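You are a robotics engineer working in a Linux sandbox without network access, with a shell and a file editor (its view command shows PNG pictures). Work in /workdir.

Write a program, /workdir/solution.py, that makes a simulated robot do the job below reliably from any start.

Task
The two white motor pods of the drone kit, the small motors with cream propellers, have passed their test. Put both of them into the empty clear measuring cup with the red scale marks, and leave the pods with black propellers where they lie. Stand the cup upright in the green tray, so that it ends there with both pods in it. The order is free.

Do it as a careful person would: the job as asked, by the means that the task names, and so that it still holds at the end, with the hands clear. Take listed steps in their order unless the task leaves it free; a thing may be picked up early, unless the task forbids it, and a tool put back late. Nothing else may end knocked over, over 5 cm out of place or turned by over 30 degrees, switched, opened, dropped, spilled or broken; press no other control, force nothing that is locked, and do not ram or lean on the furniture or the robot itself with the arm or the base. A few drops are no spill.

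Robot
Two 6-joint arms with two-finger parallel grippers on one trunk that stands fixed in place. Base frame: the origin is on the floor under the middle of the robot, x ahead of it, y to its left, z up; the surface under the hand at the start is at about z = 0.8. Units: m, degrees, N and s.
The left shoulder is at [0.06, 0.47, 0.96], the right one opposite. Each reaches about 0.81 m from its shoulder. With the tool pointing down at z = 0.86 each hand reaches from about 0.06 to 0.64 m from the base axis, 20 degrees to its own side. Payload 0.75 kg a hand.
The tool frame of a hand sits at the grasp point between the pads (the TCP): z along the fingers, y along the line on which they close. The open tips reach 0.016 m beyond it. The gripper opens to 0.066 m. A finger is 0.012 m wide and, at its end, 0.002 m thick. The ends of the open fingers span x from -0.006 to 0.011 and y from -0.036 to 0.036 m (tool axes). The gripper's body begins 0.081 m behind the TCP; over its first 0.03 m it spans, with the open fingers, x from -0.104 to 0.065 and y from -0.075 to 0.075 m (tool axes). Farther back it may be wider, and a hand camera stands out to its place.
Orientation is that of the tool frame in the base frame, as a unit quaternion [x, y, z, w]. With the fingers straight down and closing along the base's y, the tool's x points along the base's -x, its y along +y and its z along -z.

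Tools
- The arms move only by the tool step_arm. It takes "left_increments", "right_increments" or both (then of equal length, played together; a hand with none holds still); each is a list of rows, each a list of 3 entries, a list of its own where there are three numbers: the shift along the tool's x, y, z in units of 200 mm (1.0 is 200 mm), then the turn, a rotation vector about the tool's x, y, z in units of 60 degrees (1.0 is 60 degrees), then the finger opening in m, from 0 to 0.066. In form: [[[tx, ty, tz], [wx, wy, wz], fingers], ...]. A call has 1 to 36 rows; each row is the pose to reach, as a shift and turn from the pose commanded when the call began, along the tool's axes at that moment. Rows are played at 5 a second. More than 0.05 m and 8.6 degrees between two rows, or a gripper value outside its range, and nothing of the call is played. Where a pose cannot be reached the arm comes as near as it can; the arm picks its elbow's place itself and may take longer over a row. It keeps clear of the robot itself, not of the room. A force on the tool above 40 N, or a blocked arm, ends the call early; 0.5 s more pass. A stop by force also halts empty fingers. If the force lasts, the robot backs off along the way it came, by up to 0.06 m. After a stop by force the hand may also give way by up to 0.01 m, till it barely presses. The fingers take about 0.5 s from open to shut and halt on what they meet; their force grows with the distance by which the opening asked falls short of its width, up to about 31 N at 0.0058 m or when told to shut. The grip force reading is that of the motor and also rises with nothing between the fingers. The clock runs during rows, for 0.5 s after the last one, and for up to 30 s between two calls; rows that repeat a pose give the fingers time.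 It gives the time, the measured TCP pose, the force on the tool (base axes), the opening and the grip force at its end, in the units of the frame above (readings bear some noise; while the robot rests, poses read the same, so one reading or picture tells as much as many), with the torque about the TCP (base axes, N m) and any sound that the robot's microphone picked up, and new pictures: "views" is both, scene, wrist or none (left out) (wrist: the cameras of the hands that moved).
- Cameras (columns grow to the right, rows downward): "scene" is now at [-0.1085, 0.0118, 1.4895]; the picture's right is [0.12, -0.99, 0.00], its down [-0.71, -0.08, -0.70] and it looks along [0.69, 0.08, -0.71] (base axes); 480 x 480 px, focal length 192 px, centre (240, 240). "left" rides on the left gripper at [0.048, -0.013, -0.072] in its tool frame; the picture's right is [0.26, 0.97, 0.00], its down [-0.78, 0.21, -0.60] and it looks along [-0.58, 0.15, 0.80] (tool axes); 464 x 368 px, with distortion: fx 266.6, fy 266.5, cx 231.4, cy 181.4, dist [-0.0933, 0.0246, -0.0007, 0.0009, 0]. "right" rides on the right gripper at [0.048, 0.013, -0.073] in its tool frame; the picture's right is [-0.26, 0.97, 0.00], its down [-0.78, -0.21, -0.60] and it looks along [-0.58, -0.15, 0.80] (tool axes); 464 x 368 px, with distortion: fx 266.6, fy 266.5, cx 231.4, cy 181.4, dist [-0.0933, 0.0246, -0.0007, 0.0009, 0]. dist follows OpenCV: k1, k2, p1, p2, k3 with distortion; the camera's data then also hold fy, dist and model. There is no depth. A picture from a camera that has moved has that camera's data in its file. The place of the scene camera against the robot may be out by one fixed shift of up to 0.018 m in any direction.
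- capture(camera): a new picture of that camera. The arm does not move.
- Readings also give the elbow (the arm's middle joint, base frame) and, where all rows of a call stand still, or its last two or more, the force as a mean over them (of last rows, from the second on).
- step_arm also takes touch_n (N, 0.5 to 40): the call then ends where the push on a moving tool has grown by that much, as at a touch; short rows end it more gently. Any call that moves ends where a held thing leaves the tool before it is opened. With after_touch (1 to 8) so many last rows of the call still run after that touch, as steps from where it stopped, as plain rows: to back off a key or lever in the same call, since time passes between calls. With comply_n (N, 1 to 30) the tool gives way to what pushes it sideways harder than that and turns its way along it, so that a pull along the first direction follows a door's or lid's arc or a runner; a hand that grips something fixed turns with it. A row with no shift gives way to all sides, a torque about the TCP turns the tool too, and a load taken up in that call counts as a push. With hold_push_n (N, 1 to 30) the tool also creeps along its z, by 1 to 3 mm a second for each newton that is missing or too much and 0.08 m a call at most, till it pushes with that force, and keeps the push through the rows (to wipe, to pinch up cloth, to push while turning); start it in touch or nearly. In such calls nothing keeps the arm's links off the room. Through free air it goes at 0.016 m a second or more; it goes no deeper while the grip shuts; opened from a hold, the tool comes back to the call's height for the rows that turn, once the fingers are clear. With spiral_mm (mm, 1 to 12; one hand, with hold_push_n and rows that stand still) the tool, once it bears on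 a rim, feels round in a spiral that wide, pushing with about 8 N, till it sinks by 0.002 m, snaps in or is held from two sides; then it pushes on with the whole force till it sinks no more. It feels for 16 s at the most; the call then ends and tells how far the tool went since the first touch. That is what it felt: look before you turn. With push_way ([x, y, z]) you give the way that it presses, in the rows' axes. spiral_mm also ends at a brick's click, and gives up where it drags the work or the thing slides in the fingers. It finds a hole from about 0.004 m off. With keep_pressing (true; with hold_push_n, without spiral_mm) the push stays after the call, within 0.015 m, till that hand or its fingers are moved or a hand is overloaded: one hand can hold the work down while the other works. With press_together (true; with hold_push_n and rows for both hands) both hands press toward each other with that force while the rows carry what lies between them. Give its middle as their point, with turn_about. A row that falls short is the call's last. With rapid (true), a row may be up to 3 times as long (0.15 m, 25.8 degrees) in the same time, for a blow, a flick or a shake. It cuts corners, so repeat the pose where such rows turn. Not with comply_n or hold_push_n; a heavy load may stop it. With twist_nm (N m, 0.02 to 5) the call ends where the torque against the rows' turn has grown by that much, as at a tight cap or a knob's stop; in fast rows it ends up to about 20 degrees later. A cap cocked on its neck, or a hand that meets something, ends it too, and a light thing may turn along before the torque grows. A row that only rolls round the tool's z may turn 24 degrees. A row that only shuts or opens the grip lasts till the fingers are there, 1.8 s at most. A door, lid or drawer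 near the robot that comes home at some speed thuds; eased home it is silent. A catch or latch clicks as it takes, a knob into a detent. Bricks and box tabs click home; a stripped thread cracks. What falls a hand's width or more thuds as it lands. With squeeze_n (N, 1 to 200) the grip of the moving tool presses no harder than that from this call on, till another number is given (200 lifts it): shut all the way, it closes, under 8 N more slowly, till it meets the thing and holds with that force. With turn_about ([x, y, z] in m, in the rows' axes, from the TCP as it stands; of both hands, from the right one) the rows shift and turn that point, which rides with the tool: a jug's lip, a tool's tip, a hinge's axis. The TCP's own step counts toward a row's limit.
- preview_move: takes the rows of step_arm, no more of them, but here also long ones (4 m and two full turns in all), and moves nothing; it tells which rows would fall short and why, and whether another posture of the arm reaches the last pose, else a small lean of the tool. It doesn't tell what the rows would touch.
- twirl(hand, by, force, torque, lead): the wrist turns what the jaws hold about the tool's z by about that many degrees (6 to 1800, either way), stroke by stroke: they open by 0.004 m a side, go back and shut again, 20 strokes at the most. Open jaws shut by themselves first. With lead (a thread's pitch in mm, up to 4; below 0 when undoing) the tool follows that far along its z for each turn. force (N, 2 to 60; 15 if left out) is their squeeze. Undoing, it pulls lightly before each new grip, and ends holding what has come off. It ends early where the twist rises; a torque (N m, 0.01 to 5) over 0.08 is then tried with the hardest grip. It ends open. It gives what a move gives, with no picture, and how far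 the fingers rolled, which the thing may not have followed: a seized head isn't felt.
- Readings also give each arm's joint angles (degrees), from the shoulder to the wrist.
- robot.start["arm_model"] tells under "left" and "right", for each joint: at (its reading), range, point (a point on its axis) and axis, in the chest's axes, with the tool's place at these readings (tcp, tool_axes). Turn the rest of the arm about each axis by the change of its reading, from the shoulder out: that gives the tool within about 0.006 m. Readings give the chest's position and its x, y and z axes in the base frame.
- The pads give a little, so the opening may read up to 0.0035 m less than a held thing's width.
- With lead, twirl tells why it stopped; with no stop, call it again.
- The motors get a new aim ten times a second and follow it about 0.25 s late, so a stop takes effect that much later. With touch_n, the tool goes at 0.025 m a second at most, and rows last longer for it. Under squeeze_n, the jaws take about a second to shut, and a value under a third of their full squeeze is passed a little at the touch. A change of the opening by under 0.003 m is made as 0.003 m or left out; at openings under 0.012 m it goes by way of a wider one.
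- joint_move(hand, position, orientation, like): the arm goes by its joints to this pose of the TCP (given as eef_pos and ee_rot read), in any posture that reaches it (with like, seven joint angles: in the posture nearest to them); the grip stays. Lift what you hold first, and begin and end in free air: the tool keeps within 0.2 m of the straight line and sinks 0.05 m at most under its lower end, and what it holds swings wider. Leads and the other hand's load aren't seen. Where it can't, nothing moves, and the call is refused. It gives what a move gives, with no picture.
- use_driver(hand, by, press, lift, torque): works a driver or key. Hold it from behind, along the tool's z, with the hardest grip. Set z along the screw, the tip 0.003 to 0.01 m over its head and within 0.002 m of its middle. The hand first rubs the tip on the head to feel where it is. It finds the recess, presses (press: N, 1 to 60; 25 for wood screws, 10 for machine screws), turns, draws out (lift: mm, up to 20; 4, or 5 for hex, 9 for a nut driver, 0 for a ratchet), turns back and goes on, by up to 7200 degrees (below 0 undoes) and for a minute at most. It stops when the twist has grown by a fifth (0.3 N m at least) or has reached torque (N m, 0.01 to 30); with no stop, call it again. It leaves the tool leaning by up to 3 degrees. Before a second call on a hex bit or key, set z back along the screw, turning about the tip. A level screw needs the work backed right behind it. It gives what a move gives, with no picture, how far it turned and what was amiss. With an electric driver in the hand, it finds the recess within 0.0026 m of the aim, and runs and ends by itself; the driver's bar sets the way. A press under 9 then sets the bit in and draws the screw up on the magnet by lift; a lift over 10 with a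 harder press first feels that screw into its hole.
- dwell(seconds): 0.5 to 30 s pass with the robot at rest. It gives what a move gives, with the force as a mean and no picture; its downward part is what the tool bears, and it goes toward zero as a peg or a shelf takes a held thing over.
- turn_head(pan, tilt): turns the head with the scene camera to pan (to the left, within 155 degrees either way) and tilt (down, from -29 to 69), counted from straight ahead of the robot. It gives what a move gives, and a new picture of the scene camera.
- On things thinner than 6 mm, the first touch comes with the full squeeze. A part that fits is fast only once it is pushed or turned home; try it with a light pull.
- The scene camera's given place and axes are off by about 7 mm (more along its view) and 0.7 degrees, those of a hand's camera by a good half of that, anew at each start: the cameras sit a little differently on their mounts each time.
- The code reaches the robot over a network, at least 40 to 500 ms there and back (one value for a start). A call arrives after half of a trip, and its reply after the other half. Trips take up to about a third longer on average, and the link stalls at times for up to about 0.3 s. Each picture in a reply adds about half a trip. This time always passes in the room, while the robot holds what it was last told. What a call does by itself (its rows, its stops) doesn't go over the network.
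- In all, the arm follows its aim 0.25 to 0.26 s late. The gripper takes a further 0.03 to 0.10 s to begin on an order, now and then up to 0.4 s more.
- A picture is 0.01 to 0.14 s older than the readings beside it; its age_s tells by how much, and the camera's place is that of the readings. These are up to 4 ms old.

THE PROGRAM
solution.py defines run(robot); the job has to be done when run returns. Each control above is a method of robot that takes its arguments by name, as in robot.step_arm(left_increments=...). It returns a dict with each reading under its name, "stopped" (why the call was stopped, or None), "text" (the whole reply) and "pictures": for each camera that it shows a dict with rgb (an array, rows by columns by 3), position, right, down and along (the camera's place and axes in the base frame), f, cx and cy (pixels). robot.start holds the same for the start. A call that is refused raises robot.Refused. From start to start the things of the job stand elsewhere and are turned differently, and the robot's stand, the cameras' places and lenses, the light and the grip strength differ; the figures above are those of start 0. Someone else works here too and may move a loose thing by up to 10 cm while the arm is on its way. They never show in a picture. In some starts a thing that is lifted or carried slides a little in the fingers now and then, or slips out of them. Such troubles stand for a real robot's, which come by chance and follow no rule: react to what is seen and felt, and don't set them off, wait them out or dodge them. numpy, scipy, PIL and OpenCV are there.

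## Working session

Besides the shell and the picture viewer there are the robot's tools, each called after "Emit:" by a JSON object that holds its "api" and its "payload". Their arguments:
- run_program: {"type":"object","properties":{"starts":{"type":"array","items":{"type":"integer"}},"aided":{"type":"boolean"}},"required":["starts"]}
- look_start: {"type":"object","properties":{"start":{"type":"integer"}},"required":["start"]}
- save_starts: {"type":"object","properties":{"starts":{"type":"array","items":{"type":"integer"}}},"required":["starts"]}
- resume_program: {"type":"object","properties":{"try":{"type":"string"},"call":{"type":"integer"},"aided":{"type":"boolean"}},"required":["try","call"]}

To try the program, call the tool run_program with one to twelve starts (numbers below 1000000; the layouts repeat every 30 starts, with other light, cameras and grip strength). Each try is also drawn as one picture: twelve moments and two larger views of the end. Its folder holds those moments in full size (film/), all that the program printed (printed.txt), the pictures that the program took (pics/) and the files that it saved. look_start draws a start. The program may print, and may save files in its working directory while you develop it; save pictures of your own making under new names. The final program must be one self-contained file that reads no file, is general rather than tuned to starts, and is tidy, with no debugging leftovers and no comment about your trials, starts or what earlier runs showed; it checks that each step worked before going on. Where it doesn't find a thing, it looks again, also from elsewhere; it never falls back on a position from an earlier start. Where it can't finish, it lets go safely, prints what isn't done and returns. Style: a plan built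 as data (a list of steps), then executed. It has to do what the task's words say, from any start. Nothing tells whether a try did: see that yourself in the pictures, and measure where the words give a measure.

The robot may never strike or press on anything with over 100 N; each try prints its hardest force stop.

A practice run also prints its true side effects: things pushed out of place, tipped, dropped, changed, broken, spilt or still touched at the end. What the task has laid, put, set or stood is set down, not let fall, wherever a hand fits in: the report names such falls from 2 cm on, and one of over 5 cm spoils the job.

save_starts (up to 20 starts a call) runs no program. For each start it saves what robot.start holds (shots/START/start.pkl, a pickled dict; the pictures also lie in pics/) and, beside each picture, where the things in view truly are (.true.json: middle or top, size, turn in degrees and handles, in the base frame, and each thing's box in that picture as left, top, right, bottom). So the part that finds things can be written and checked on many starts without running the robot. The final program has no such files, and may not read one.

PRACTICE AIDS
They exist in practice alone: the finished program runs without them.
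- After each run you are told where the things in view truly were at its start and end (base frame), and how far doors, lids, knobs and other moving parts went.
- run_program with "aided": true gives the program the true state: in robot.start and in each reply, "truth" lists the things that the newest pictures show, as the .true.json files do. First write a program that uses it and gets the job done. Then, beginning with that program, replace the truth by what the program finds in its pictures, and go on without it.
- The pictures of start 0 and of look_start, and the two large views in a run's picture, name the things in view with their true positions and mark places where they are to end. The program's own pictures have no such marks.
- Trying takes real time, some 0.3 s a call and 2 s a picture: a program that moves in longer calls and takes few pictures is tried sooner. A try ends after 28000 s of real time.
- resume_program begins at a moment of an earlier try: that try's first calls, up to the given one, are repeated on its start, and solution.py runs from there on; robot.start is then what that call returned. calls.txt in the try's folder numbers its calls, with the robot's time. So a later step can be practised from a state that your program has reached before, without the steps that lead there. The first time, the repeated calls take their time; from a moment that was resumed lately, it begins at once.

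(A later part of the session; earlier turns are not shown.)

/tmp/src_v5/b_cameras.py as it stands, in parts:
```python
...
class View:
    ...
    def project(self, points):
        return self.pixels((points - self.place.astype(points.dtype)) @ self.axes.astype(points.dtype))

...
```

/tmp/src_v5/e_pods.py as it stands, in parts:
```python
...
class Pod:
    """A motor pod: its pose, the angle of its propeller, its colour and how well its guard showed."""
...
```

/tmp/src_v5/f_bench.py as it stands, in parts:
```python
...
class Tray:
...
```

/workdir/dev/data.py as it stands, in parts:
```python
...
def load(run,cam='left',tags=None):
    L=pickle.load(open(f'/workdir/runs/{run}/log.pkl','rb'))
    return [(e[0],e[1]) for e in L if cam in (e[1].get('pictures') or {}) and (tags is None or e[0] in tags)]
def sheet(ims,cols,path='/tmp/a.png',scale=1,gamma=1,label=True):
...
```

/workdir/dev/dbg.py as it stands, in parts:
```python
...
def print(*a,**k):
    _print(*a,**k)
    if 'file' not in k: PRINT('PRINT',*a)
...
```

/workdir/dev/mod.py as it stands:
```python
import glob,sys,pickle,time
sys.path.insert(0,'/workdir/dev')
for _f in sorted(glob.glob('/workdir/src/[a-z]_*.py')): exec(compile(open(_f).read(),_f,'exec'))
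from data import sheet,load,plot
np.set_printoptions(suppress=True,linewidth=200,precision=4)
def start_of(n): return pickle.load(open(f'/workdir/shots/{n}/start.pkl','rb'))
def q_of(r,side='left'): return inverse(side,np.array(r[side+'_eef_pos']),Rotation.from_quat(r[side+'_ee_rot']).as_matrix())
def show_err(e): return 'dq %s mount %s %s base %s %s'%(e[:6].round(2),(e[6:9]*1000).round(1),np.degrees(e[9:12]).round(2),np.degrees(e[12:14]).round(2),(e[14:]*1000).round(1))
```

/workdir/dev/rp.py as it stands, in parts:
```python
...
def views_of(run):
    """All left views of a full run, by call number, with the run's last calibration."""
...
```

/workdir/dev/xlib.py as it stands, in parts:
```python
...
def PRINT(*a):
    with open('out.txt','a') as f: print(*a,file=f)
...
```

Emit:
{"api": "run_program", "payload": {"starts": [8,56,33,39,55,11,4], "aided": true}}

```text
start 8: the program ran to its end; ended at 490 s after 219 calls; force stops 0; side effects: none; picture: runs/029_start8/film.png
truly, at the start (base frame, m): white clockwise motor pod middle [0.654, 0.169, 0.82], turned 2.0 degrees; measuring cup middle [0.418, 0.187, 0.84], turned 98.0 degrees; white clockwise motor pod middle [0.578, 0.102, 0.816], turned -63.0 degrees; green pass tray top [0.307, -0.05, 0.803], turned 52.0 degrees; pass tray middle [0.307, -0.05, 0.811], turned 52.0 degrees; arm card middle [0.497, 0.234, 0.804], turned 177.0 degrees; zip bag middle [0.508, 0.118, 0.803], its own corners [[0.462, 0.15, 0.804], [0.458, 0.092, 0.805], [0.552, 0.086, 0.802], [0.556, 0.144, 0.805]], 100% lying open; guide cover middle [0.56, 0.24, 0.803], turned to -0.0 degrees (shut 0.0, open 178.0); build guide middle [0.56, 0.24, 0.802], turned -86.0 degrees; hub power key middle [0.523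, 0.423, 0.806], slid to -0.0 (shut 0.0, open 0.002); arm card middle [0.532, -0.025, 0.801], turned -88.0 degrees; arm card middle [0.591, 0.231, 0.806], turned 180.0 degrees; black anticlockwise motor pod middle [0.589, 0.166, 0.821], turned 87.0 degrees; arm card middle [0.597, 0.242, 0.804], turned -180.0 degrees; propeller middle [0.601, 0.184, 0.806], turned to 1.3 degrees (shut 0.0, open 360.0); flight hub middle [0.55, 0.45, 0.809], turned -90.0 degrees
truly, at the end (base frame, m): white clockwise motor pod middle [0.302, -0.051, 0.876], turned 177.0 degrees; measuring cup middle [0.308, -0.052, 0.844], turned 99.0 degrees; white clockwise motor pod middle [0.309, -0.05, 0.865], turned -93.0 degrees; green pass tray top [0.307, -0.05, 0.803], turned 52.0 degrees; guide cover middle [0.56, 0.24, 0.803], turned to -0.0 degrees (shut 0.0, open 178.0); arm card middle [0.591, 0.231, 0.806], turned 180.0 degrees; arm card middle [0.497, 0.234, 0.804], turned 177.0 degrees; charger start key middle [0.603, -0.436, 0.833], slid to -0.0 (shut 0.0, open 0.002); charger mode slider middle [0.602, -0.366, 0.838], slid to 0.0 (shut 0.0, open 0.032); mixing pot middle [0.7, 0.3, 0.82], turned -90.0 degrees; flight cell middle [0.518, -0.458, 0.804], turned 19.0 degrees; flight cell middle [0.51, -0.402, 0.804], turned 6.0 degrees; flight cell middle [0.51, -0.514, 0.804], turned 32.0 degrees; flight cell middle [0.518, -0.346, 0.804], turned -7.0 degrees; flight hub middle [0.55, 0.45, 0.809], turned -90.0 degrees; cell charger middle [0.64, -0.4, 0.817], turned -90.0 degrees
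truly, parts that move: guide cover turns from 0 (shut) to 178 (open) degrees: -0 at the start, -0 to -0 on the way, -0 at the end; hub power key slides from 0 (shut) to 2 (open) mm: -0 at the start, -0 to -0 on the way, -0 at the end; propeller turns from 0 (shut) to 360 (open) degrees: 1.3 at the start, -3.2 to 2.2 on the way, 0.2 at the end; charger start key slides from 0 (shut) to 2 (open) mm: -0 at the start, -0 to -0 on the way, -0 at the end; throttle dial turns from 0 (shut) to 120 (open) degrees: 0 at the start, 0 to 0 on the way, 0 at the end; charger mode slider slides from 0 (shut) to 32 (open) mm: 0 at the start, 0 to 0 on the way, 0 at the end; propeller turns from 0 (shut) to 360 (open) degrees: 0 at the start, 0 to 0.5 on the way, 0.5 at the end; propeller turns from 0 (shut) to 360 (open) degrees: 1.3 at the start, 1.3 to 1.3 on the way, 1.3 at the end
Trying to take hold of the cup: the cup may have been moved.
Both white pods are in the cup, and the cup stands in the tray.

start 56: the program ran to its end; ended at 448 s after 197 calls; force stops 0; side effects: none; picture: runs/029_start56/film.png
truly, at the start (base frame, m): white clockwise motor pod middle [0.654, 0.119, 0.82], turned 2.0 degrees; measuring cup middle [0.408, 0.08, 0.84], turned -124.0 degrees; white clockwise motor pod middle [0.578, 0.052, 0.816], turned -63.0 degrees; green pass tray top [0.332, -0.057, 0.803], turned -167.0 degrees; pass tray middle [0.332, -0.057, 0.811], turned -167.0 degrees; arm card middle [0.497, 0.184, 0.804], turned 177.0 degrees; guide cover middle [0.56, 0.19, 0.803], turned to -0.0 degrees (shut 0.0, open 178.0); build guide middle [0.56, 0.19, 0.802], turned -86.0 degrees; hub power key middle [0.523, 0.373, 0.806], slid to -0.0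 (shut 0.0, open 0.002); parts list middle [0.565, 0.189, 0.8], its own corners [[0.487, 0.237, 0.8], [0.494, 0.13, 0.8], [0.644, 0.14, 0.8], [0.636, 0.248, 0.8]], 100% lying open; zip bag middle [0.508, 0.068, 0.803], its own corners [[0.462, 0.1, 0.804], [0.458, 0.042, 0.805], [0.552, 0.036, 0.802], [0.556, 0.094, 0.805]], 100% lying open; charging lead middle [0.507, 0.07, 0.801]; arm card middle [0.591, 0.181, 0.806], turned 180.0 degrees; arm card middle [0.597, 0.192, 0.804], turned -180.0 degrees; black anticlockwise motor pod middle [0.589, 0.116, 0.821], turned 87.0 degrees; arm card middle [0.532, -0.075, 0.801], turned -88.0 degrees
truly, at the end (base frame, m): white clockwise motor pod middle [0.329, -0.057, 0.876], turned 164.0 degrees; measuring cup middle [0.329, -0.057, 0.844], turned -120.0 degrees; white clockwise motor pod middle [0.328, -0.053, 0.866], turned -175.0 degrees; green pass tray top [0.332, -0.057, 0.803], turned -167.0 degrees; charger mode slider middle [0.602, -0.416, 0.838], slid to 0.0 (shut 0.0, open 0.032); guide cover middle [0.56, 0.19, 0.803], turned to -0.0 degrees (shut 0.0, open 178.0); arm card middle [0.597, 0.192, 0.804], turned -180.0 degrees; flight hub middle [0.55, 0.4, 0.809], turned -90.0 degrees; arm card middle [0.591, 0.181, 0.806], turned 180.0 degrees; arm card middle [0.497, 0.184, 0.804], turned 177.0 degrees; charger start key middle [0.603, -0.486, 0.833], slid to -0.0 (shut 0.0, open 0.002); flight cell middle [0.51, -0.452, 0.804], turned 6.0 degrees; flight cell middle [0.518, -0.396, 0.804], turned -7.0 degrees; mixing pot middle [0.7, 0.25, 0.82], turned -90.0 degrees; flight cell middle [0.518, -0.508, 0.804], turned 19.0 degrees; black anticlockwise motor pod middle [0.589, 0.116, 0.821], turned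 87.0 degrees
truly, parts that move: guide cover turns from 0 (shut) to 178 (open) degrees: -0 at the start, -0 to -0 on the way, -0 at the end; hub power key slides from 0 (shut) to 2 (open) mm: -0 at the start, -0 to -0 on the way, -0 at the end; throttle dial turns from 0 (shut) to 120 (open) degrees: 0 at the start, 0 to 0 on the way, 0 at the end; charger mode slider slides from 0 (shut) to 32 (open) mm: 0 at the start, 0 to 0 on the way, 0 at the end; thrust stand switch turns from 0 (shut) to 24 (open) degrees: 0 at the start, 0 to 0 on the way, 0 at the end; propeller turns from 0 (shut) to 360 (open) degrees: 0 at the start, -0.1 to 8.9 on the way, 0 at the end; propeller turns from 0 (shut) to 360 (open) degrees: 0 at the start, 0 to 0 on the way, 0 at the end; propeller turns from 0 (shut) to 360 (open) degrees: 1.3 at the start, 1.3 to 1.3 on the way, 1.3 at the end
Both white pods are in the cup, and the cup stands in the tray.

start 33: the program ran to its end; ended at 506 s after 200 calls; force stops 0; side effects: none; picture: runs/029_start33/film.png
truly, at the start (base frame, m): white clockwise motor pod middle [0.654, 0.169, 0.82], turned 2.0 degrees; measuring cup middle [0.241, 0.231, 0.84], turned 80.0 degrees; white clockwise motor pod middle [0.578, 0.102, 0.816], turned -63.0 degrees; green pass tray top [0.403, -0.12, 0.803], turned 46.0 degrees; pass tray middle [0.403, -0.12, 0.811], turned 46.0 degrees; arm card middle [0.532, -0.025, 0.801], turned -88.0 degrees; zip bag middle [0.508, 0.118, 0.803], its own corners [[0.462, 0.15, 0.804], [0.458, 0.092, 0.805], [0.552, 0.086, 0.802], [0.556, 0.144, 0.805]], 100% lying open; charging lead middle [0.507, 0.12, 0.801]; USB plug middle [0.518, 0.124, 0.803], turned -124.0 degrees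; arm card middle [0.497, 0.234, 0.804], turned 177.0 degrees; propeller middle [0.586, 0.123, 0.821], turned to 0.0 degrees (shut 0.0, open 360.0); guide cover middle [0.56, 0.24, 0.803], turned to -0.0 degrees (shut 0.0, open 178.0); build guide middle [0.56, 0.24, 0.802], turned -86.0 degrees; drone canopy middle [0.618, 0.061, 0.809], turned -90.0 degrees; hub power key middle [0.523, 0.423, 0.806], slid to -0.0 (shut 0.0, open 0.002); parts list middle [0.565, 0.239, 0.8], its own corners [[0.487, 0.287, 0.8], [0.494, 0.18, 0.8], [0.644, 0.19, 0.8], [0.636, 0.298, 0.8]], 100% lying open
truly, at the end (base frame, m): white clockwise motor pod middle [0.411, -0.116, 0.875], turned -175.0 degrees; measuring cup middle [0.407, -0.122, 0.844], turned 94.0 degrees; white clockwise motor pod middle [0.402, -0.119, 0.865], turned -112.0 degrees; green pass tray top [0.403, -0.12, 0.803], turned 46.0 degrees; guide cover middle [0.56, 0.24, 0.803], turned to -0.0 degrees (shut 0.0, open 178.0); arm card middle [0.591, 0.231, 0.806], turned 180.0 degrees; charger start key middle [0.603, -0.436, 0.833], slid to -0.0 (shut 0.0, open 0.002); arm card middle [0.597, 0.242, 0.804], turned -180.0 degrees; arm card middle [0.497, 0.234, 0.804], turned 177.0 degrees; charger mode slider middle [0.602, -0.366, 0.838], slid to 0.0 (shut 0.0, open 0.032); black anticlockwise motor pod middle [0.589, 0.166, 0.821], turned 87.0 degrees; cell charger middle [0.64, -0.4, 0.817], turned -90.0 degrees; mixing pot middle [0.7, 0.3, 0.82], turned -90.0 degrees; flight cell middle [0.518, -0.458, 0.804], turned 19.0 degrees; flight cell middle [0.51, -0.402, 0.804], turned 6.0 degrees; flight hub middle [0.55, 0.45, 0.809], turned -90.0 degrees
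truly, parts that move: propeller turns from 0 (shut) to 360 (open) degrees: 0 at the start, 0 to 18.7 on the way, 0 at the end; guide cover turns from 0 (shut) to 178 (open) degrees: -0 at the start, -0 to -0 on the way, -0 at the end; hub power key slides from 0 (shut) to 2 (open) mm: -0 at the start, -0 to -0 on the way, -0 at the end; charger start key slides from 0 (shut) to 2 (open) mm: -0 at the start, -0 to -0 on the way, -0 at the end; throttle dial turns from 0 (shut) to 120 (open) degrees: 0 at the start, 0 to 0 on the way, 0 at the end; bench scale tare button slides from 0 (shut) to 2 (open) mm: -0 at the start, -0 to -0 on the way, -0 at the end; bottom third parts cabinet drawer slides from 0 (shut) to 125 (open) mm: 0 at the start, 0 to 0 on the way, 0 at the end; bottom right parts cabinet drawer slides from 0 (shut) to 125 (open) mm: 0 at the start, 0 to 0 on the way, 0 at the end
Both white pods are in the cup, and the cup stands in the tray.

start 39: the program ran to its end; ended at 597 s after 246 calls; force stops 0; side effects: none; picture: runs/029_start39/film.png
truly, at the start (base frame, m): white clockwise motor pod middle [0.654, 0.169, 0.82], turned 2.0 degrees; measuring cup middle [0.395, 0.281, 0.84], turned -121.0 degrees; white clockwise motor pod middle [0.578, 0.102, 0.816], turned -63.0 degrees; green pass tray top [0.347, -0.142, 0.803], turned 100.0 degrees; pass tray middle [0.347, -0.142, 0.811], turned 100.0 degrees; arm card middle [0.532, -0.024, 0.801], turned -88.0 degrees; zip bag middle [0.508, 0.118, 0.803], its own corners [[0.462, 0.15, 0.804], [0.458, 0.092, 0.805], [0.552, 0.086, 0.802], [0.556, 0.144, 0.805]], 100% lying open; charging lead middle [0.507, 0.12, 0.801]; USB plug middle [0.518, 0.124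, 0.803], turned -124.0 degrees; propeller middle [0.586, 0.123, 0.821], turned to 0.0 degrees (shut 0.0, open 360.0); arm card middle [0.497, 0.234, 0.804], turned 177.0 degrees; drone canopy middle [0.618, 0.061, 0.809], turned -90.0 degrees; throttle dial middle [0.6, -0.22, 0.852], turned to 0.0 degrees (shut 0.0, open 120.0); black anticlockwise motor pod middle [0.589, 0.166, 0.821], turned 87.0 degrees; thrust stand middle [0.63, -0.18, 0.846], turned -90.0 degrees; thrust stand switch middle [0.666, -0.132, 0.841], turned to 0.0 degrees (shut 0.0, open 24.0)
truly, at the end (base frame, m): white clockwise motor pod middle [0.339, -0.145, 0.88], turned -154.0 degrees; measuring cup middle [0.346, -0.142, 0.844], turned -115.0 degrees; white clockwise motor pod middle [0.351, -0.143, 0.865], turned -104.0 degrees; green pass tray top [0.347, -0.142, 0.803], turned 100.0 degrees; charger start key middle [0.603, -0.436, 0.833], slid to -0.0 (shut 0.0, open 0.002); charger mode slider middle [0.602, -0.366, 0.838], slid to 0.0 (shut 0.0, open 0.032); guide cover middle [0.56, 0.241, 0.803], turned to -0.0 degrees (shut 0.0, open 178.0); arm card middle [0.591, 0.231, 0.806], turned 180.0 degrees; arm card middle [0.497, 0.234, 0.804], turned 177.0 degrees; cell charger middle [0.64, -0.4, 0.817], turned -90.0 degrees; mixing pot middle [0.7, 0.3, 0.82], turned -90.0 degrees; flight cell middle [0.518, -0.458, 0.804], turned 19.0 degrees; flight cell middle [0.51, -0.402, 0.804], turned 6.0 degrees; flight hub middle [0.55, 0.45, 0.809], turned -90.0 degrees; flight cell middle [0.51, -0.514, 0.804], turned 32.0 degrees; zip bag middle [0.508, 0.118, 0.803], its own corners [[0.462, 0.15, 0.804], [0.458, 0.092, 0.805], [0.552, 0.086, 0.804], [0.555, 0.144, 0.806]],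 100% lying open
truly, parts that move: propeller turns from 0 (shut) to 360 (open) degrees: 0 at the start, -2 to 4.3 on the way, 0 at the end; throttle dial turns from 0 (shut) to 120 (open) degrees: 0 at the start, 0 to 0 on the way, 0 at the end; thrust stand switch turns from 0 (shut) to 24 (open) degrees: 0 at the start, 0 to 0 on the way, 0 at the end; charger start key slides from 0 (shut) to 2 (open) mm: -0 at the start, -0 to -0 on the way, -0 at the end; bottom third parts cabinet drawer slides from 0 (shut) to 125 (open) mm: 0 at the start, 0 to 0 on the way, 0 at the end; bottom right parts cabinet drawer slides from 0 (shut) to 125 (open) mm: 0 at the start, 0 to 0 on the way, 0 at the end; bottom second parts cabinet drawer slides from 0 (shut) to 125 (open) mm: 0 at the start, 0 to 0 on the way, 0 at the end; guide cover turns from 0 (shut) to 178 (open) degrees: -0 at the start, -0 to -0 on the way, -0 at the end
Trying to find the cup and see what is in it: the cup has been moved.
Trying to take hold of the cup: the cup may have been moved.
Both white pods are in the cup, and the cup stands in the tray.

start 55: the program ran to its end; ended at 542 s after 237 calls; force stops 0; side effects: none; picture: runs/029_start55/film.png
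truly, at the start (base frame, m): white clockwise motor pod middle [0.654, 0.119, 0.82], turned 2.0 degrees; measuring cup middle [0.301, 0.2, 0.84], turned -101.0 degrees; white clockwise motor pod middle [0.578, 0.052, 0.816], turned -63.0 degrees; green pass tray top [0.31, -0.197, 0.803], turned 133.0 degrees; pass tray middle [0.31, -0.197, 0.811], turned 133.0 degrees; arm card middle [0.497, 0.184, 0.804], turned 177.0 degrees; zip bag middle [0.508, 0.068, 0.803], its own corners [[0.462, 0.1, 0.804], [0.458, 0.042, 0.805], [0.552, 0.036, 0.802], [0.556, 0.094, 0.805]], 100% lying open; charging lead middle [0.507, 0.07, 0.801]; USB plug middle [0.518, 0.074, 0.803], turned -124.0 degrees; arm card middle [0.532, -0.074, 0.801], turned -88.0 degrees; guide cover middle [0.56, 0.191, 0.803], turned to -0.0 degrees (shut 0.0, open 178.0); build guide middle [0.56, 0.191, 0.802], turned -86.0 degrees; black anticlockwise motor pod middle [0.589, 0.116, 0.821], turned 87.0 degrees; propeller middle [0.586, 0.073, 0.821], turned to 0.0 degrees (shut 0.0, open 360.0); arm card middle [0.591, 0.181, 0.806], turned 180.0 degrees; arm card middle [0.597, 0.192, 0.804], turned -180.0 degrees
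truly, at the end (base frame, m): white clockwise motor pod middle [0.311, -0.203, 0.873], turned -117.0 degrees; measuring cup middle [0.308, -0.198, 0.844], turned -100.0 degrees; white clockwise motor pod middle [0.304, -0.194, 0.865], turned -131.0 degrees; green pass tray top [0.31, -0.197, 0.803], turned 133.0 degrees; charger mode slider middle [0.602, -0.416, 0.838], slid to 0.0 (shut 0.0, open 0.032); charger start key middle [0.603, -0.486, 0.833], slid to -0.0 (shut 0.0, open 0.002); guide cover middle [0.56, 0.191, 0.803], turned to -0.0 degrees (shut 0.0, open 178.0); flight hub middle [0.55, 0.4, 0.809], turned -90.0 degrees; arm card middle [0.597, 0.192, 0.804], turned -180.0 degrees; arm card middle [0.591, 0.181, 0.806], turned 180.0 degrees; arm card middle [0.497, 0.184, 0.804], turned 177.0 degrees; flight cell middle [0.518, -0.396, 0.804], turned -7.0 degrees; flight cell middle [0.51, -0.452, 0.804], turned 6.0 degrees; cell charger middle [0.64, -0.45, 0.817], turned -90.0 degrees; throttle dial middle [0.6, -0.27, 0.852], turned to 0.0 degrees (shut 0.0, open 120.0); mixing pot middle [0.7, 0.25, 0.82], turned -90.0 degrees
truly, parts that move: guide cover turns from 0 (shut) to 178 (open) degrees: -0 at the start, -0 to -0 on the way, -0 at the end; propeller turns from 0 (shut) to 360 (open) degrees: 0 at the start, 0 to 12.2 on the way, 0.1 at the end; throttle dial turns from 0 (shut) to 120 (open) degrees: 0 at the start, 0 to 0 on the way, 0 at the end; thrust stand switch turns from 0 (shut) to 24 (open) degrees: 0 at the start, 0 to 0 on the way, 0 at the end; hub power key slides from 0 (shut) to 2 (open) mm: -0 at the start, -0 to -0 on the way, -0 at the end; charger mode slider slides from 0 (shut) to 32 (open) mm: 0 at the start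, 0 to 0 on the way, 0 at the end; bottom third parts cabinet drawer slides from 0 (shut) to 125 (open) mm: 0 at the start, 0 to 0 on the way, 0 at the end; bottom second parts cabinet drawer slides from 0 (shut) to 125 (open) mm: 0 at the start, 0 to 0 on the way, 0 at the end
Both white pods are in the cup, and the cup stands in the tray.

start 11: the program ran to its end; ended at 549 s after 219 calls; force stops 5, the hardest at 40 N; side effects: none; picture: runs/029_start11/film.png
truly, at the start (base frame, m): white clockwise motor pod middle [0.654, 0.069, 0.82], turned 2.0 degrees; measuring cup middle [0.227, 0.045, 0.84], turned 178.0 degrees; white clockwise motor pod middle [0.578, 0.002, 0.816], turned -63.0 degrees; green pass tray top [0.388, -0.19, 0.803], turned -97.0 degrees; pass tray middle [0.388, -0.19, 0.811], turned -97.0 degrees; arm card middle [0.532, -0.124, 0.801], turned -88.0 degrees; micro plug middle [0.478, 0.006, 0.802], turned -93.0 degrees; zip bag middle [0.508, 0.018, 0.803], its own corners [[0.462, 0.05, 0.804], [0.458, -0.008, 0.805], [0.552, -0.014, 0.802], [0.556, 0.044, 0.805]], 100% lying open; charging lead middle [0.507, 0.02, 0.801]; USB plug middle [0.518, 0.024, 0.803], turned -124.0 degrees; throttle dial middle [0.6, -0.32, 0.852], turned to 0.0 degrees (shut 0.0, open 120.0); arm card middle [0.497, 0.134, 0.804], turned 177.0 degrees; propeller middle [0.586, 0.023, 0.821], turned to 0.0 degrees (shut 0.0, open 360.0); thrust stand middle [0.63, -0.28, 0.846], turned -90.0 degrees; drone canopy middle [0.618, -0.039, 0.809], turned -90.0 degrees; thrust stand switch middle [0.666, -0.232, 0.841], turned to 0.0 degrees (shut 0.0, open 24.0)
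truly, at the end (base frame, m): white clockwise motor pod middle [0.379, -0.201, 0.88], turned -124.0 degrees; measuring cup middle [0.388, -0.193, 0.844], turned -166.0 degrees; white clockwise motor pod middle [0.394, -0.195, 0.864], turned -108.0 degrees; green pass tray top [0.388, -0.19, 0.803], turned -97.0 degrees; flight hub middle [0.55, 0.35, 0.809], turned -90.0 degrees; flight cell middle [0.518, -0.446, 0.804], turned -7.0 degrees; charger mode slider middle [0.602, -0.466, 0.838], slid to 0.0 (shut 0.0, open 0.032); guide cover middle [0.56, 0.141, 0.803], turned to -0.0 degrees (shut 0.0, open 178.0); flight cell middle [0.51, -0.502, 0.804], turned 6.0 degrees; arm card middle [0.597, 0.142, 0.804], turned -180.0 degrees; mixing pot middle [0.7, 0.2, 0.82], turned -90.0 degrees; arm card middle [0.591, 0.131, 0.806], turned 180.0 degrees; arm card middle [0.497, 0.134, 0.804], turned 177.0 degrees; throttle dial middle [0.6, -0.32, 0.852], turned to 0.0 degrees (shut 0.0, open 120.0); charger start key middle [0.603, -0.536, 0.833], slid to -0.0 (shut 0.0, open 0.002); flight cell middle [0.518, -0.558, 0.804], turned 19.0 degrees
truly, parts that move: throttle dial turns from 0 (shut) to 120 (open) degrees: 0 at the start, 0 to 0 on the way, 0 at the end; propeller turns from 0 (shut) to 360 (open) degrees: 0 at the start, -10.3 to 2.8 on the way, -0.5 at the end; thrust stand switch turns from 0 (shut) to 24 (open) degrees: 0 at the start, 0 to 0 on the way, 0 at the end; guide cover turns from 0 (shut) to 178 (open) degrees: -0 at the start, -0 to -0 on the way, -0 at the end; hub power key slides from 0 (shut) to 2 (open) mm: -0 at the start, -0 to -0 on the way, -0 at the end; test key slides from 0 (shut) to 2 (open) mm: -0 at the start, -0 to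 -0 on the way, -0 at the end; charger mode slider slides from 0 (shut) to 32 (open) mm: 0 at the start, 0 to 0 on the way, 0 at the end; propeller turns from 0 (shut) to 360 (open) degrees: 0 at the start, 0 to 0 on the way, 0 at the end
Trying to bring that one over the cup: the cup may have been moved.
Both white pods are in the cup, and the cup stands in the tray.

start 4: the program ran to its end; ended at 632 s after 262 calls; force stops 0; side effects: none; picture: runs/029_start4/film.png
truly, at the start (base frame, m): white clockwise motor pod middle [0.704, 0.119, 0.82], turned 2.0 degrees; measuring cup middle [0.409, 0.111, 0.84], turned 132.0 degrees; white clockwise motor pod middle [0.628, 0.052, 0.816], turned -63.0 degrees; green pass tray top [0.319, -0.179, 0.803], turned 36.0 degrees; pass tray middle [0.319, -0.179, 0.811], turned 36.0 degrees; arm card middle [0.547, 0.184, 0.804], turned 177.0 degrees; micro plug middle [0.528, 0.056, 0.802], turned -93.0 degrees; zip bag middle [0.558, 0.068, 0.803], its own corners [[0.512, 0.1, 0.804], [0.508, 0.042, 0.805], [0.602, 0.036, 0.802], [0.606, 0.094, 0.805]], 100% lying open; charging lead middle [0.557, 0.07, 0.801]; USB plug middle [0.568, 0.074, 0.803], turned -124.0 degrees; guide cover middle [0.61, 0.19, 0.803], turned to -0.0 degrees (shut 0.0, open 178.0); build guide middle [0.61, 0.19, 0.802], turned -86.0 degrees; arm card middle [0.582, -0.075, 0.801], turned -88.0 degrees; propeller middle [0.636, 0.073, 0.821], turned to 0.0 degrees (shut 0.0, open 360.0); black anticlockwise motor pod middle [0.639, 0.116, 0.821], turned 87.0 degrees; arm card middle [0.641, 0.181, 0.806], turned 180.0 degrees
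truly, at the end (base frame, m): white clockwise motor pod middle [0.319, -0.182, 0.874], turned -151.0 degrees; measuring cup middle [0.318, -0.181, 0.844], turned 138.0 degrees; white clockwise motor pod middle [0.31, -0.179, 0.866], turned -109.0 degrees; green pass tray top [0.319, -0.179, 0.803], turned 36.0 degrees; arm card middle [0.547, 0.184, 0.804], turned 177.0 degrees; flight hub middle [0.6, 0.4, 0.809], turned -90.0 degrees; guide cover middle [0.61, 0.19, 0.803], turned to -0.0 degrees (shut 0.0, open 178.0); arm card middle [0.647, 0.192, 0.804], turned -180.0 degrees; arm card middle [0.641, 0.181, 0.806], turned 180.0 degrees; flight cell middle [0.56, -0.452, 0.804], turned 6.0 degrees; charger mode slider middle [0.652, -0.416, 0.838], slid to 0.0 (shut 0.0, open 0.032); flight cell middle [0.568, -0.396, 0.804], turned -7.0 degrees; flight cell middle [0.568, -0.508, 0.804], turned 19.0 degrees; black anticlockwise motor pod middle [0.639, 0.116, 0.821], turned 87.0 degrees; mixing pot middle [0.75, 0.25, 0.82], turned -90.0 degrees; flight cell middle [0.56, -0.564, 0.804], turned 32.0 degrees
truly, parts that move: guide cover turns from 0 (shut) to 178 (open) degrees: -0 at the start, -0 to -0 on the way, -0 at the end; propeller turns from 0 (shut) to 360 (open) degrees: 0 at the start, -11 to 18.9 on the way, -11 at the end; throttle dial turns from 0 (shut) to 120 (open) degrees: 0 at the start, 0 to 0 on the way, 0 at the end; thrust stand switch turns from 0 (shut) to 24 (open) degrees: 0 at the start, 0 to 0 on the way, 0 at the end; hub power key slides from 0 (shut) to 2 (open) mm: -0 at the start, -0 to -0 on the way, -0 at the end; charger mode slider slides from 0 (shut) to 32 (open) mm: 0 at the start, 0 to 0 on the way, 0 at the end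; bench scale tare button slides from 0 (shut) to 2 (open) mm: -0 at the start, -0 to -0 on the way, -0 at the end; propeller turns from 0 (shut) to 360 (open) degrees: 0 at the start, 0 to 0 on the way, 0 at the end
Trying to take hold of the cup: the cup may have been moved.
Trying to take hold of the cup: the cup may have been moved.
Trying to find the cup and see what is in it: the cup has been moved.
Both white pods are in the cup, and the cup stands in the tray.
```

```bash
cd /workdir/dev; cat > lg2.sh <<'E'
#!/bin/sh
# key lines only
for r in "$@"; do echo "== $r"; grep -E "^[0-9]+ t[0-9]+ (cup|confirm|tray|lowered|shut on cup|release)|## moved|STOPPED|SHORT|PRINT|TRUE|FAULT|Error|mid \[" ../runs/$r/out.txt | grep -v " held " | sed -E -e 's/<W hub.* s ([0-9.]+) mid (\[[^]]*\]).*up (\[[^]]*\])>/pod \1 \2/' -e 's/ t[0-9]+//' -e 's/lately \[[^]]*\]/l/' -e 's/([0-9]\.[0-9]{3})[0-9]+/\1/g' -e 's/## moved ([0-9]+) measuring cup \[[^]]*\]/MV\1/' -e 's/TRUE cup \[[^]]*\]/T/' -e 's/\.0([],])/\1/g' -e 's/\. / /g' -e 's/PRINT Trying to/!!/' -e 's/STOPPED ([0-9]+) (.{25}).*/STOP\1/' -e 's/\[-?[0-9]{3}, -?[0-9]+, -?[0-9]+\],? ?//g' -e 's/confirm/cf/' | tr '\n' '|' | sed 's/  */ /g'; echo; done
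E
chmod +x lg2.sh; ./lg2.sh 029_start8 029_start39 029_start11 029_start4 029_start33
```

```text
== 029_start8
33 cup [0.432 0.201 0.8 ] 0.800 l 0.684|40 tray [ 0.328 -0.039 0.8 ] 54 0.83|42 cf 0.971 2|49 cf 0.638 1|!! take hold of the cup: the cup may have been moved.|52 cf 0.958 2|57 cf 0.661 1|60 shut on cup 0.052 22.2| T 1 []| MV61 [0.418, 0.186, 0.873] 0| MV62 [0.311, -0.037, 0.879] 0| MV63 [0.305, -0.047, 0.879] 0| MV64 [0.308, -0.051, 0.881] 1| MV66 [0.307, -0.05, 0.882] 1| MV67 [0.308, -0.049, 0.877] 0|68 tray below 0.704| MV69 [0.307, -0.051, 0.852] 0| MV70 [0.307, -0.051, 0.845] 1|70 lowered 0.001|85 cup [ 0.33 -0.039 0.803 ] 0.461 l 0.409|92 tray [ 0.328 -0.039 0.8 ] 54 0.828| T 0 []|147 cf 0.900 2|151 cf 0.978 1|155 cf 0.956 1|156 release pod 0.00 [ 2 1 68.]| T 0 [[4, 2, 67]]|172 cup [ 0.330 -0.041 0.803 ] 0.452 l 0.432|172 cup by pods [ 0.330 -0.040 0.803 ] 0.452 | pod 0.54 [ 1 1 63.]| pod 0.54 [ 0 1 63.]| T 0 [[2, 2, 61]]| T 0 [[2, 2, 61]]|187 cf 0.764 2|191 cf 1 1|199 cf 0.796 1|202 release pod 0.00 [-9 -1 80.]| T 0 [[-9, 1, 79], [2, 2, 61]]|216 cup [ 0.331 -0.041 0.803 ] 0.459 l 0.400|216 cup by pods [ 0.330 -0.041 0.803 ] 0.459 | pod 0.47 [-5 -2 73.]| pod 0.29 [-0 2 63.]| pod 0.47 [-5 -2 73.]| pod 0.29 [-0 2 63.]| T 0 [[-6, 1, 72], [1, 2, 61]]|PRINT Both white pods are in the cup, and the cup stands in the tray.|
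== 029_start39
 MV23 [0.402, 0.314, 0.84] 1| MV24 [0.408, 0.343, 0.84] 0|32 cup [0.415 0.331 0.8 ] 0.818 l 0.746|!! find the cup and see what is in it: the cup has been moved.|42 cup [0.413 0.331 0.8 ] 0.740 l 0.632|49 tray [ 0.345 -0.153 0.8 ] 99 0.845|54 cf 0.542 2|!! take hold of the cup: the cup may have been moved.|65 cup [0.414 0.331 0.8 ] 0.605 l 0.640|70 cf 0.539 2|77 cf 0.795 1|80 shut on cup 0.052 24.3| T 1 []| MV81 [0.407, 0.342, 0.874] 1| MV82 [0.373, 0.097, 0.876] 1| MV83 [0.344, -0.14, 0.88] 1| MV85 [0.347, -0.141, 0.883] 1| MV86 [0.347, -0.141, 0.88] 1|87 tray below 0.616| MV88 [0.346, -0.14, 0.852] 1| MV89 [0.346, -0.141, 0.846] 1|89 lowered 0.001|105 cup [ 0.345 -0.152 0.803 ] 0.463 l 0.370|111 tray [ 0.344 -0.153 0.8 ] 99 0.838| T 0 []|171 cf 0.825 2|175 cf 0.970 1|183 cf 0.863 1|186 release pod 0.00 [ 2 2 65.]| T 0 [[4, 1, 65]]|200 cup [ 0.345 -0.151 0.803 ] 0.457 l 0.507|200 cup by pods [ 0.345 -0.151 0.803 ] 0.456 | pod 0.60 [ 4 -2 62.]| pod 0.60 [ 4 -2 62.]| T 0 [[5, -1, 61]]| T 0 [[5, -1, 61]]|213 cf 0.875 2|218 cf 1 1|226 cf 0.902 1|228 release pod 0.00 [-5 -8 83.]| T 0 [[-7, -9, 84], [5, -1, 61]]|243 cup [ 0.345 -0.151 0.803 ] 0.438 l 0.363|243 cup by pods [ 0.345 -0.151 0.803 ] 0.436 | pod 0.52 [-6 -5 76.]| pod 0.48 [ 4 -3 62.]| pod 0.51 [-6 -5 76.]| pod 0.48 [ 4 -4 62.]| T 0 [[-7, -3, 76], [5, -1, 61]]|PRINT Both white pods are in the cup, and the cup stands in the tray.|
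== 029_start11
33 cup [0.227 0.042 0.8 ] 0.675 l 0.572|42 tray [ 0.385 -0.195 0.8 ] 84 0.842|47 cf 0.897 2|53 cf 0.871 1|60 shut on cup 0.053 23.1| T 0 []| MV61 [0.227, 0.045, 0.874] 0| MV62 [0.368, -0.161, 0.881] 0| MV63 [0.387, -0.188, 0.884] 0| MV65 [0.387, -0.188, 0.878] 1| MV67 [0.388, -0.191, 0.887] 1|68 tray below 0.622| MV69 [0.387, -0.189, 0.848] 1| MV70 [0.388, -0.19, 0.844] 1|70 lowered -0.000|86 cup [ 0.386 -0.195 0.803 ] 0.354 l 0.442|95 tray [ 0.385 -0.196 0.8 ] 81 0.828| T 0 []|127 cf 0.744 2|131 cf 0.975 1|137 cf 0.940 1|140 release pod 0.00 [ 2 1 67.]| T 0 [[7, 1, 66]]|155 cup [ 0.410 -0.126 0.803 ] 0.309 l 0.423|155 cup by pods [ 0.386 -0.197 0.803 ] 0.303 | pod 0.50 [ 4 -5 62.]| pod 0.50 [ 4 -3 62.]| T 0 [[5, -2, 61]]| T 0 [[5, -2, 61]]|STOP169|STOP170|STOP171|STOP172|STOP173|175 cf 0.641 2|!! bring that one over the cup: the cup may have been moved.|186 cup [ 0.358 -0.123 0.803 ] 0.449 l 0.398|186 cup by pods [ 0.386 -0.196 0.803 ] 0.429 | pod 0.54 [ 4 -3 62.]| pod 0.54 [ 3 -4 62.]| T 0 [[-59, 2, 151], [5, -2, 61]]|189 cf 0.639 2|193 cf 1 1|199 cf 0.925 1|202 release pod 0.00 [ -3 -12 81.]| T 0 [[-2, -14, 81], [6, -2, 60]]|217 cup [ 0.413 -0.124 0.803 ] 0.304 l 0.388|217 cup by pods [ 0.386 -0.197 0.803 ] 0.259 | pod 0.44 [-8 -9 76.]| pod 0.39 [ 4 -3 62.]| pod 0.44 [-7 -8 76.]| pod 0.39 [ 5 -3 62.]| T 0 [[-9, -8, 76], [6, -2, 60]]|PRINT Both white pods are in the cup, and the cup stands in the tray.|
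== 029_start4
32 cup [0.405 0.099 0.8 ] 0.847 l 0.764|41 tray [ 0.309 -0.189 0.8 ] 36 0.826|46 cf 0.948 2| MV48 [0.433, 0.171, 0.841] 2|53 cf 0.167 1|!! take hold of the cup: the cup may have been moved.|57 cf 0.283 2|!! take hold of the cup: the cup may have been moved.|67 cup [0.429 0.159 0.8 ] 0.834 l 0.725|!! find the cup and see what is in it: the cup has been moved.|77 cup [0.429 0.159 0.8 ] 0.818 l 0.728|79 cf 0.884 2|85 cf 0.842 1|89 shut on cup 0.052 21.5| T 0 []| MV90 [0.43, 0.172, 0.874] 0| MV91 [0.353, -0.065, 0.877] 1| MV92 [0.318, -0.179, 0.879] 0|94 tray below 0.815| MV95 [0.32, -0.181, 0.853] 0| MV96 [0.32, -0.18, 0.844] 0|96 lowered 0.001|111 cup [ 0.310 -0.188 0.803 ] 0.543 l 0.495|120 tray [ 0.309 -0.189 0.8 ] 36 0.808| T 0 []|183 cf 0.743 2|187 cf 0.981 1|195 cf 0.879 1|198 release pod 0.00 [-7 1 68.]| T 0 [[-6, 1, 67]]|215 cup [ 0.310 -0.188 0.803 ] 0.417 l 0.421|215 cup by pods [ 0.310 -0.188 0.803 ] 0.416 | pod 0.55 [-9 1 64.]| pod 0.55 [-9 0 64.]| T 0 [[-8, 1, 62]]| T 0 [[-8, 1, 62]]|231 cf 0.738 2|234 cf 0.815 1| MV241 [0.317, -0.18, 0.844] 0|242 cf 0.701 1|245 release pod 0.00 [ 4 2 75.]| T 0 [[1, 1, 74], [-8, 2, 62]]|259 cup [ 0.308 -0.189 0.803 ] 0.374 l 0.432|259 cup by pods [ 0.308 -0.189 0.803 ] 0.375 | pod 0.49 [ 2 -3 70.]| pod 0.39 [-10 0 64.]| pod 0.49 [ 4 -3 70.]| pod 0.39 [-8 1 64.]| T 0 [[1, -1, 70], [-8, 2, 62]]|PRINT Both white pods are in the cup, and the cup stands in the tray.|
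== 029_start33
33 cup [0.246 0.229 0.8 ] 0.751 l 0.629|40 tray [ 0.407 -0.123 0.8 ] 45 0.877|45 cf 0.991 2|52 cf 0.806 1|59 shut on cup 0.052 22.5| T 0 []| MV60 [0.241, 0.232, 0.877] 1| MV61 [0.344, 0.009, 0.878] 1| MV62 [0.404, -0.119, 0.883] 1| MV63 [0.405, -0.121, 0.88] 1| MV64 [0.403, -0.119, 0.876] 1| MV66 [0.406, -0.12, 0.882] 1|67 tray below 0.881| MV68 [0.405, -0.119, 0.85] 1| MV69 [0.405, -0.121, 0.844] 1|69 lowered 0.000|84 cup [ 0.409 -0.122 0.803 ] 0.487 l 0.418|91 tray [ 0.407 -0.123 0.8 ] 45 0.868| T 0 []|126 cf 0.801 2|130 cf 1 1|134 cf 1 1|137 release pod 0.00 [-4 3 67.]| T 0 [[-1, 5, 67]]|152 cup [ 0.411 -0.122 0.803 ] 0.379 l 0.425|152 cup by pods [ 0.411 -0.122 0.803 ] 0.380 | pod 0.48 [-6 2 62.]| pod 0.49 [-7 2 62.]| T 0 [[-5, 4, 61]]| T 0 [[-5, 4, 61]]|169 cf 0.693 2|172 cf 0.877 1|180 cf 0.847 1|183 release pod 0.00 [ 5 4 75.]| T 0 [[3, 7, 75], [-5, 3, 60]]|198 cup [ 0.412 -0.124 0.803 ] 0.349 l 0.444|198 cup by pods [ 0.412 -0.124 0.803 ] 0.344 | pod 0.41 [-6 0 63.]| pod 0.36 [ 6 2 71.]| pod 0.42 [-7 3 63.]| pod 0.36 [ 5 4 71.]| T 0 [[4, 6, 71], [-5, 3, 61]]|PRINT Both white pods are in the cup, and the cup stands in the tray.|
```

```bash
cd /workdir/dev; cat > k13.py <<'E'
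from rp import *
import os
S='/tmp/cupsets2.pkl'; sets=pickle.load(open(S,'rb')) if os.path.exists(S) else []
for run in sys.argv[1:]:
    if any(s['run']==run for s in sets): continue
    P=pickle.load(open(f'../runs/{run}/eye.pkl','rb')); N=P['notes']; E,V=views_of(run)
    tray=[v for n,v in N if v[0]=='tray'][-1]; tray=Tray(tray[1],tray[2],tray[3]); k_put=[n for n,v in N if v[0]=='lowered'][-1]
    cont=[]
    for i,(n,v) in enumerate(N):
        if v[0]!='cup': continue
        ks=[k for k in V if k<=n][-5:]; vs=[V[k] for k in ks]; nxt=[w for m,w in N[i+1:i+4] if m==n]
        cont=next((w[1] for w in nxt if w[0]=='contents'),[]); byp=next((w[1] for w in nxt if w[0]=='cup by pods'),None)
        T={t['name']:np.array(t['centre']) for w in vs for t in (w.truth or []) if t['name'] in('measuring cup','pass tray')}
        sets.append(dict(run=run,n=n,inside=n>k_put,tray=tray,place=v[1] if byp is None else byp,views=vs,pods=[Pod(p['place'],p['axes'],p['blade'],True) for p in cont],
                         rel=T['measuring cup']-T['pass tray'] if len(T)==2 else None))
pickle.dump(sets,open(S,'wb'))
ims=[];lab=[]
for s in sets:
    if s['inside'] and not s['pods'] and s['run'] in sys.argv[1:5]:
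        for v in s['views']:
            u=v.project(s['place']+[0,0,.04]).round().astype(int); im=np.pad(v.rgb,((100,100),(100,100),(0,0)))[u[1]+10:u[1]+190,u[0]+10:u[0]+190]
            ims.append(cv2.resize(im,None,fx=1.6,fy=1.6,interpolation=cv2.INTER_CUBIC)); lab.append(s['run'][-2:])
sheet(ims,5,label=lab,gamma=.8,scale=1)
E
python k13.py 029_start11 029_start8 029_start55 029_start33 029_start4 029_start39 029_start56; grep -A1 STOPPED ../runs/029_start11/out.txt | cut -c1-200 | head; python - <<'E'
import pickle
L=pickle.load(open('/workdir/runs/029_start11/log.pkl','rb'))
for i in range(166,176):
    r=L[i-1][1]; print(i,L[i-1][0],r.get('left_eef_pos'),r.get('left_ft_force'),r.get('left_joint angles'))
E
```

```text
STOPPED 169 stopped in row 4 (left hand): the force on the tool passed its limit at 40 N (the readings 0.0027 [ 41.  54.   0.  32. -27.  62.  53.]
STOPPED 170 stopped in row 3 (left hand): the force on the tool passed its limit at 40 N (the readings 0.0027 [ 42.  52.   0.  33. -28.  61.  55.]
STOPPED 171 stopped in row 3 (left hand): the force on the tool passed its limit at 40 N (the readings 0.0027 [ 42.  51.   0.  34. -28.  60.  55.]
STOPPED 172 stopped in row 4 (left hand): the force on the tool passed its limit at 40 N (the readings 0.0027 [ 45.  49.   0.  35. -30.  58.  61.]
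STOPPED 173 stopped in row 5 (left hand): the force on the tool passed its limit at 40 N (the readings 0.0027 [ 47.  47.   0.  37. -32.  56.  67.]
175 t443 held <W hub [ 0.3471 -0.2163  0.9401] z [ 0.05  0.68 -0.73] b 56 s 0.00 mid [-30. -23. 159.] com [-38. -29. 152.] up [ 0.55 -0.41 -0.73]> was <W hub [ 0.3469 -0.2173  0.9418] z [ 0.06  0.64 -
166 step_arm [0.6333, 0.0917, 0.8954] [-0.3, 1.1, -9.2] [40.0, 55.9, 0.0, 40.0, -29.1, 54.1, 54.8]
167 step_arm [0.6317, 0.092, 0.9495] [-24.9, 20.9, -6.0] [40.0, 55.5, 0.0, 30.1, -25.9, 63.6, 49.2]
168 capture None None None
169 step_arm [0.6239, 0.0793, 0.9593] [-9.3, 7.7, -0.8] [41.4, 53.8, 0.0, 32.4, -26.9, 61.7, 53.2]
170 step_arm [0.6232, 0.076, 0.9756] [9.8, -10.1, 5.4] [41.7, 52.2, 0.0, 33.1, -27.6, 60.7, 54.6]
171 step_arm [0.6214, 0.075, 0.9856] [-18.3, 16.7, -5.1] [41.9, 51.0, 0.0, 33.9, -27.7, 60.3, 54.9]
172 step_arm [0.6063, 0.0495, 1.0029] [-20.5, 21.9, -8.0] [44.6, 49.3, 0.0, 35.2, -29.8, 58.1, 60.8]
173 step_arm [0.5908, 0.0274, 1.0237] [-18.8, 21.2, -8.2] [47.1, 47.3, 0.0, 36.7, -32.2, 55.8, 66.9]
174 step_arm [0.3424, -0.1801, 0.9731] [1.2, -5.5, 5.0] [74.1, 46.2, 0.0, 55.1, -56.9, 33.9, 127.9]
175 capture None None None
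```

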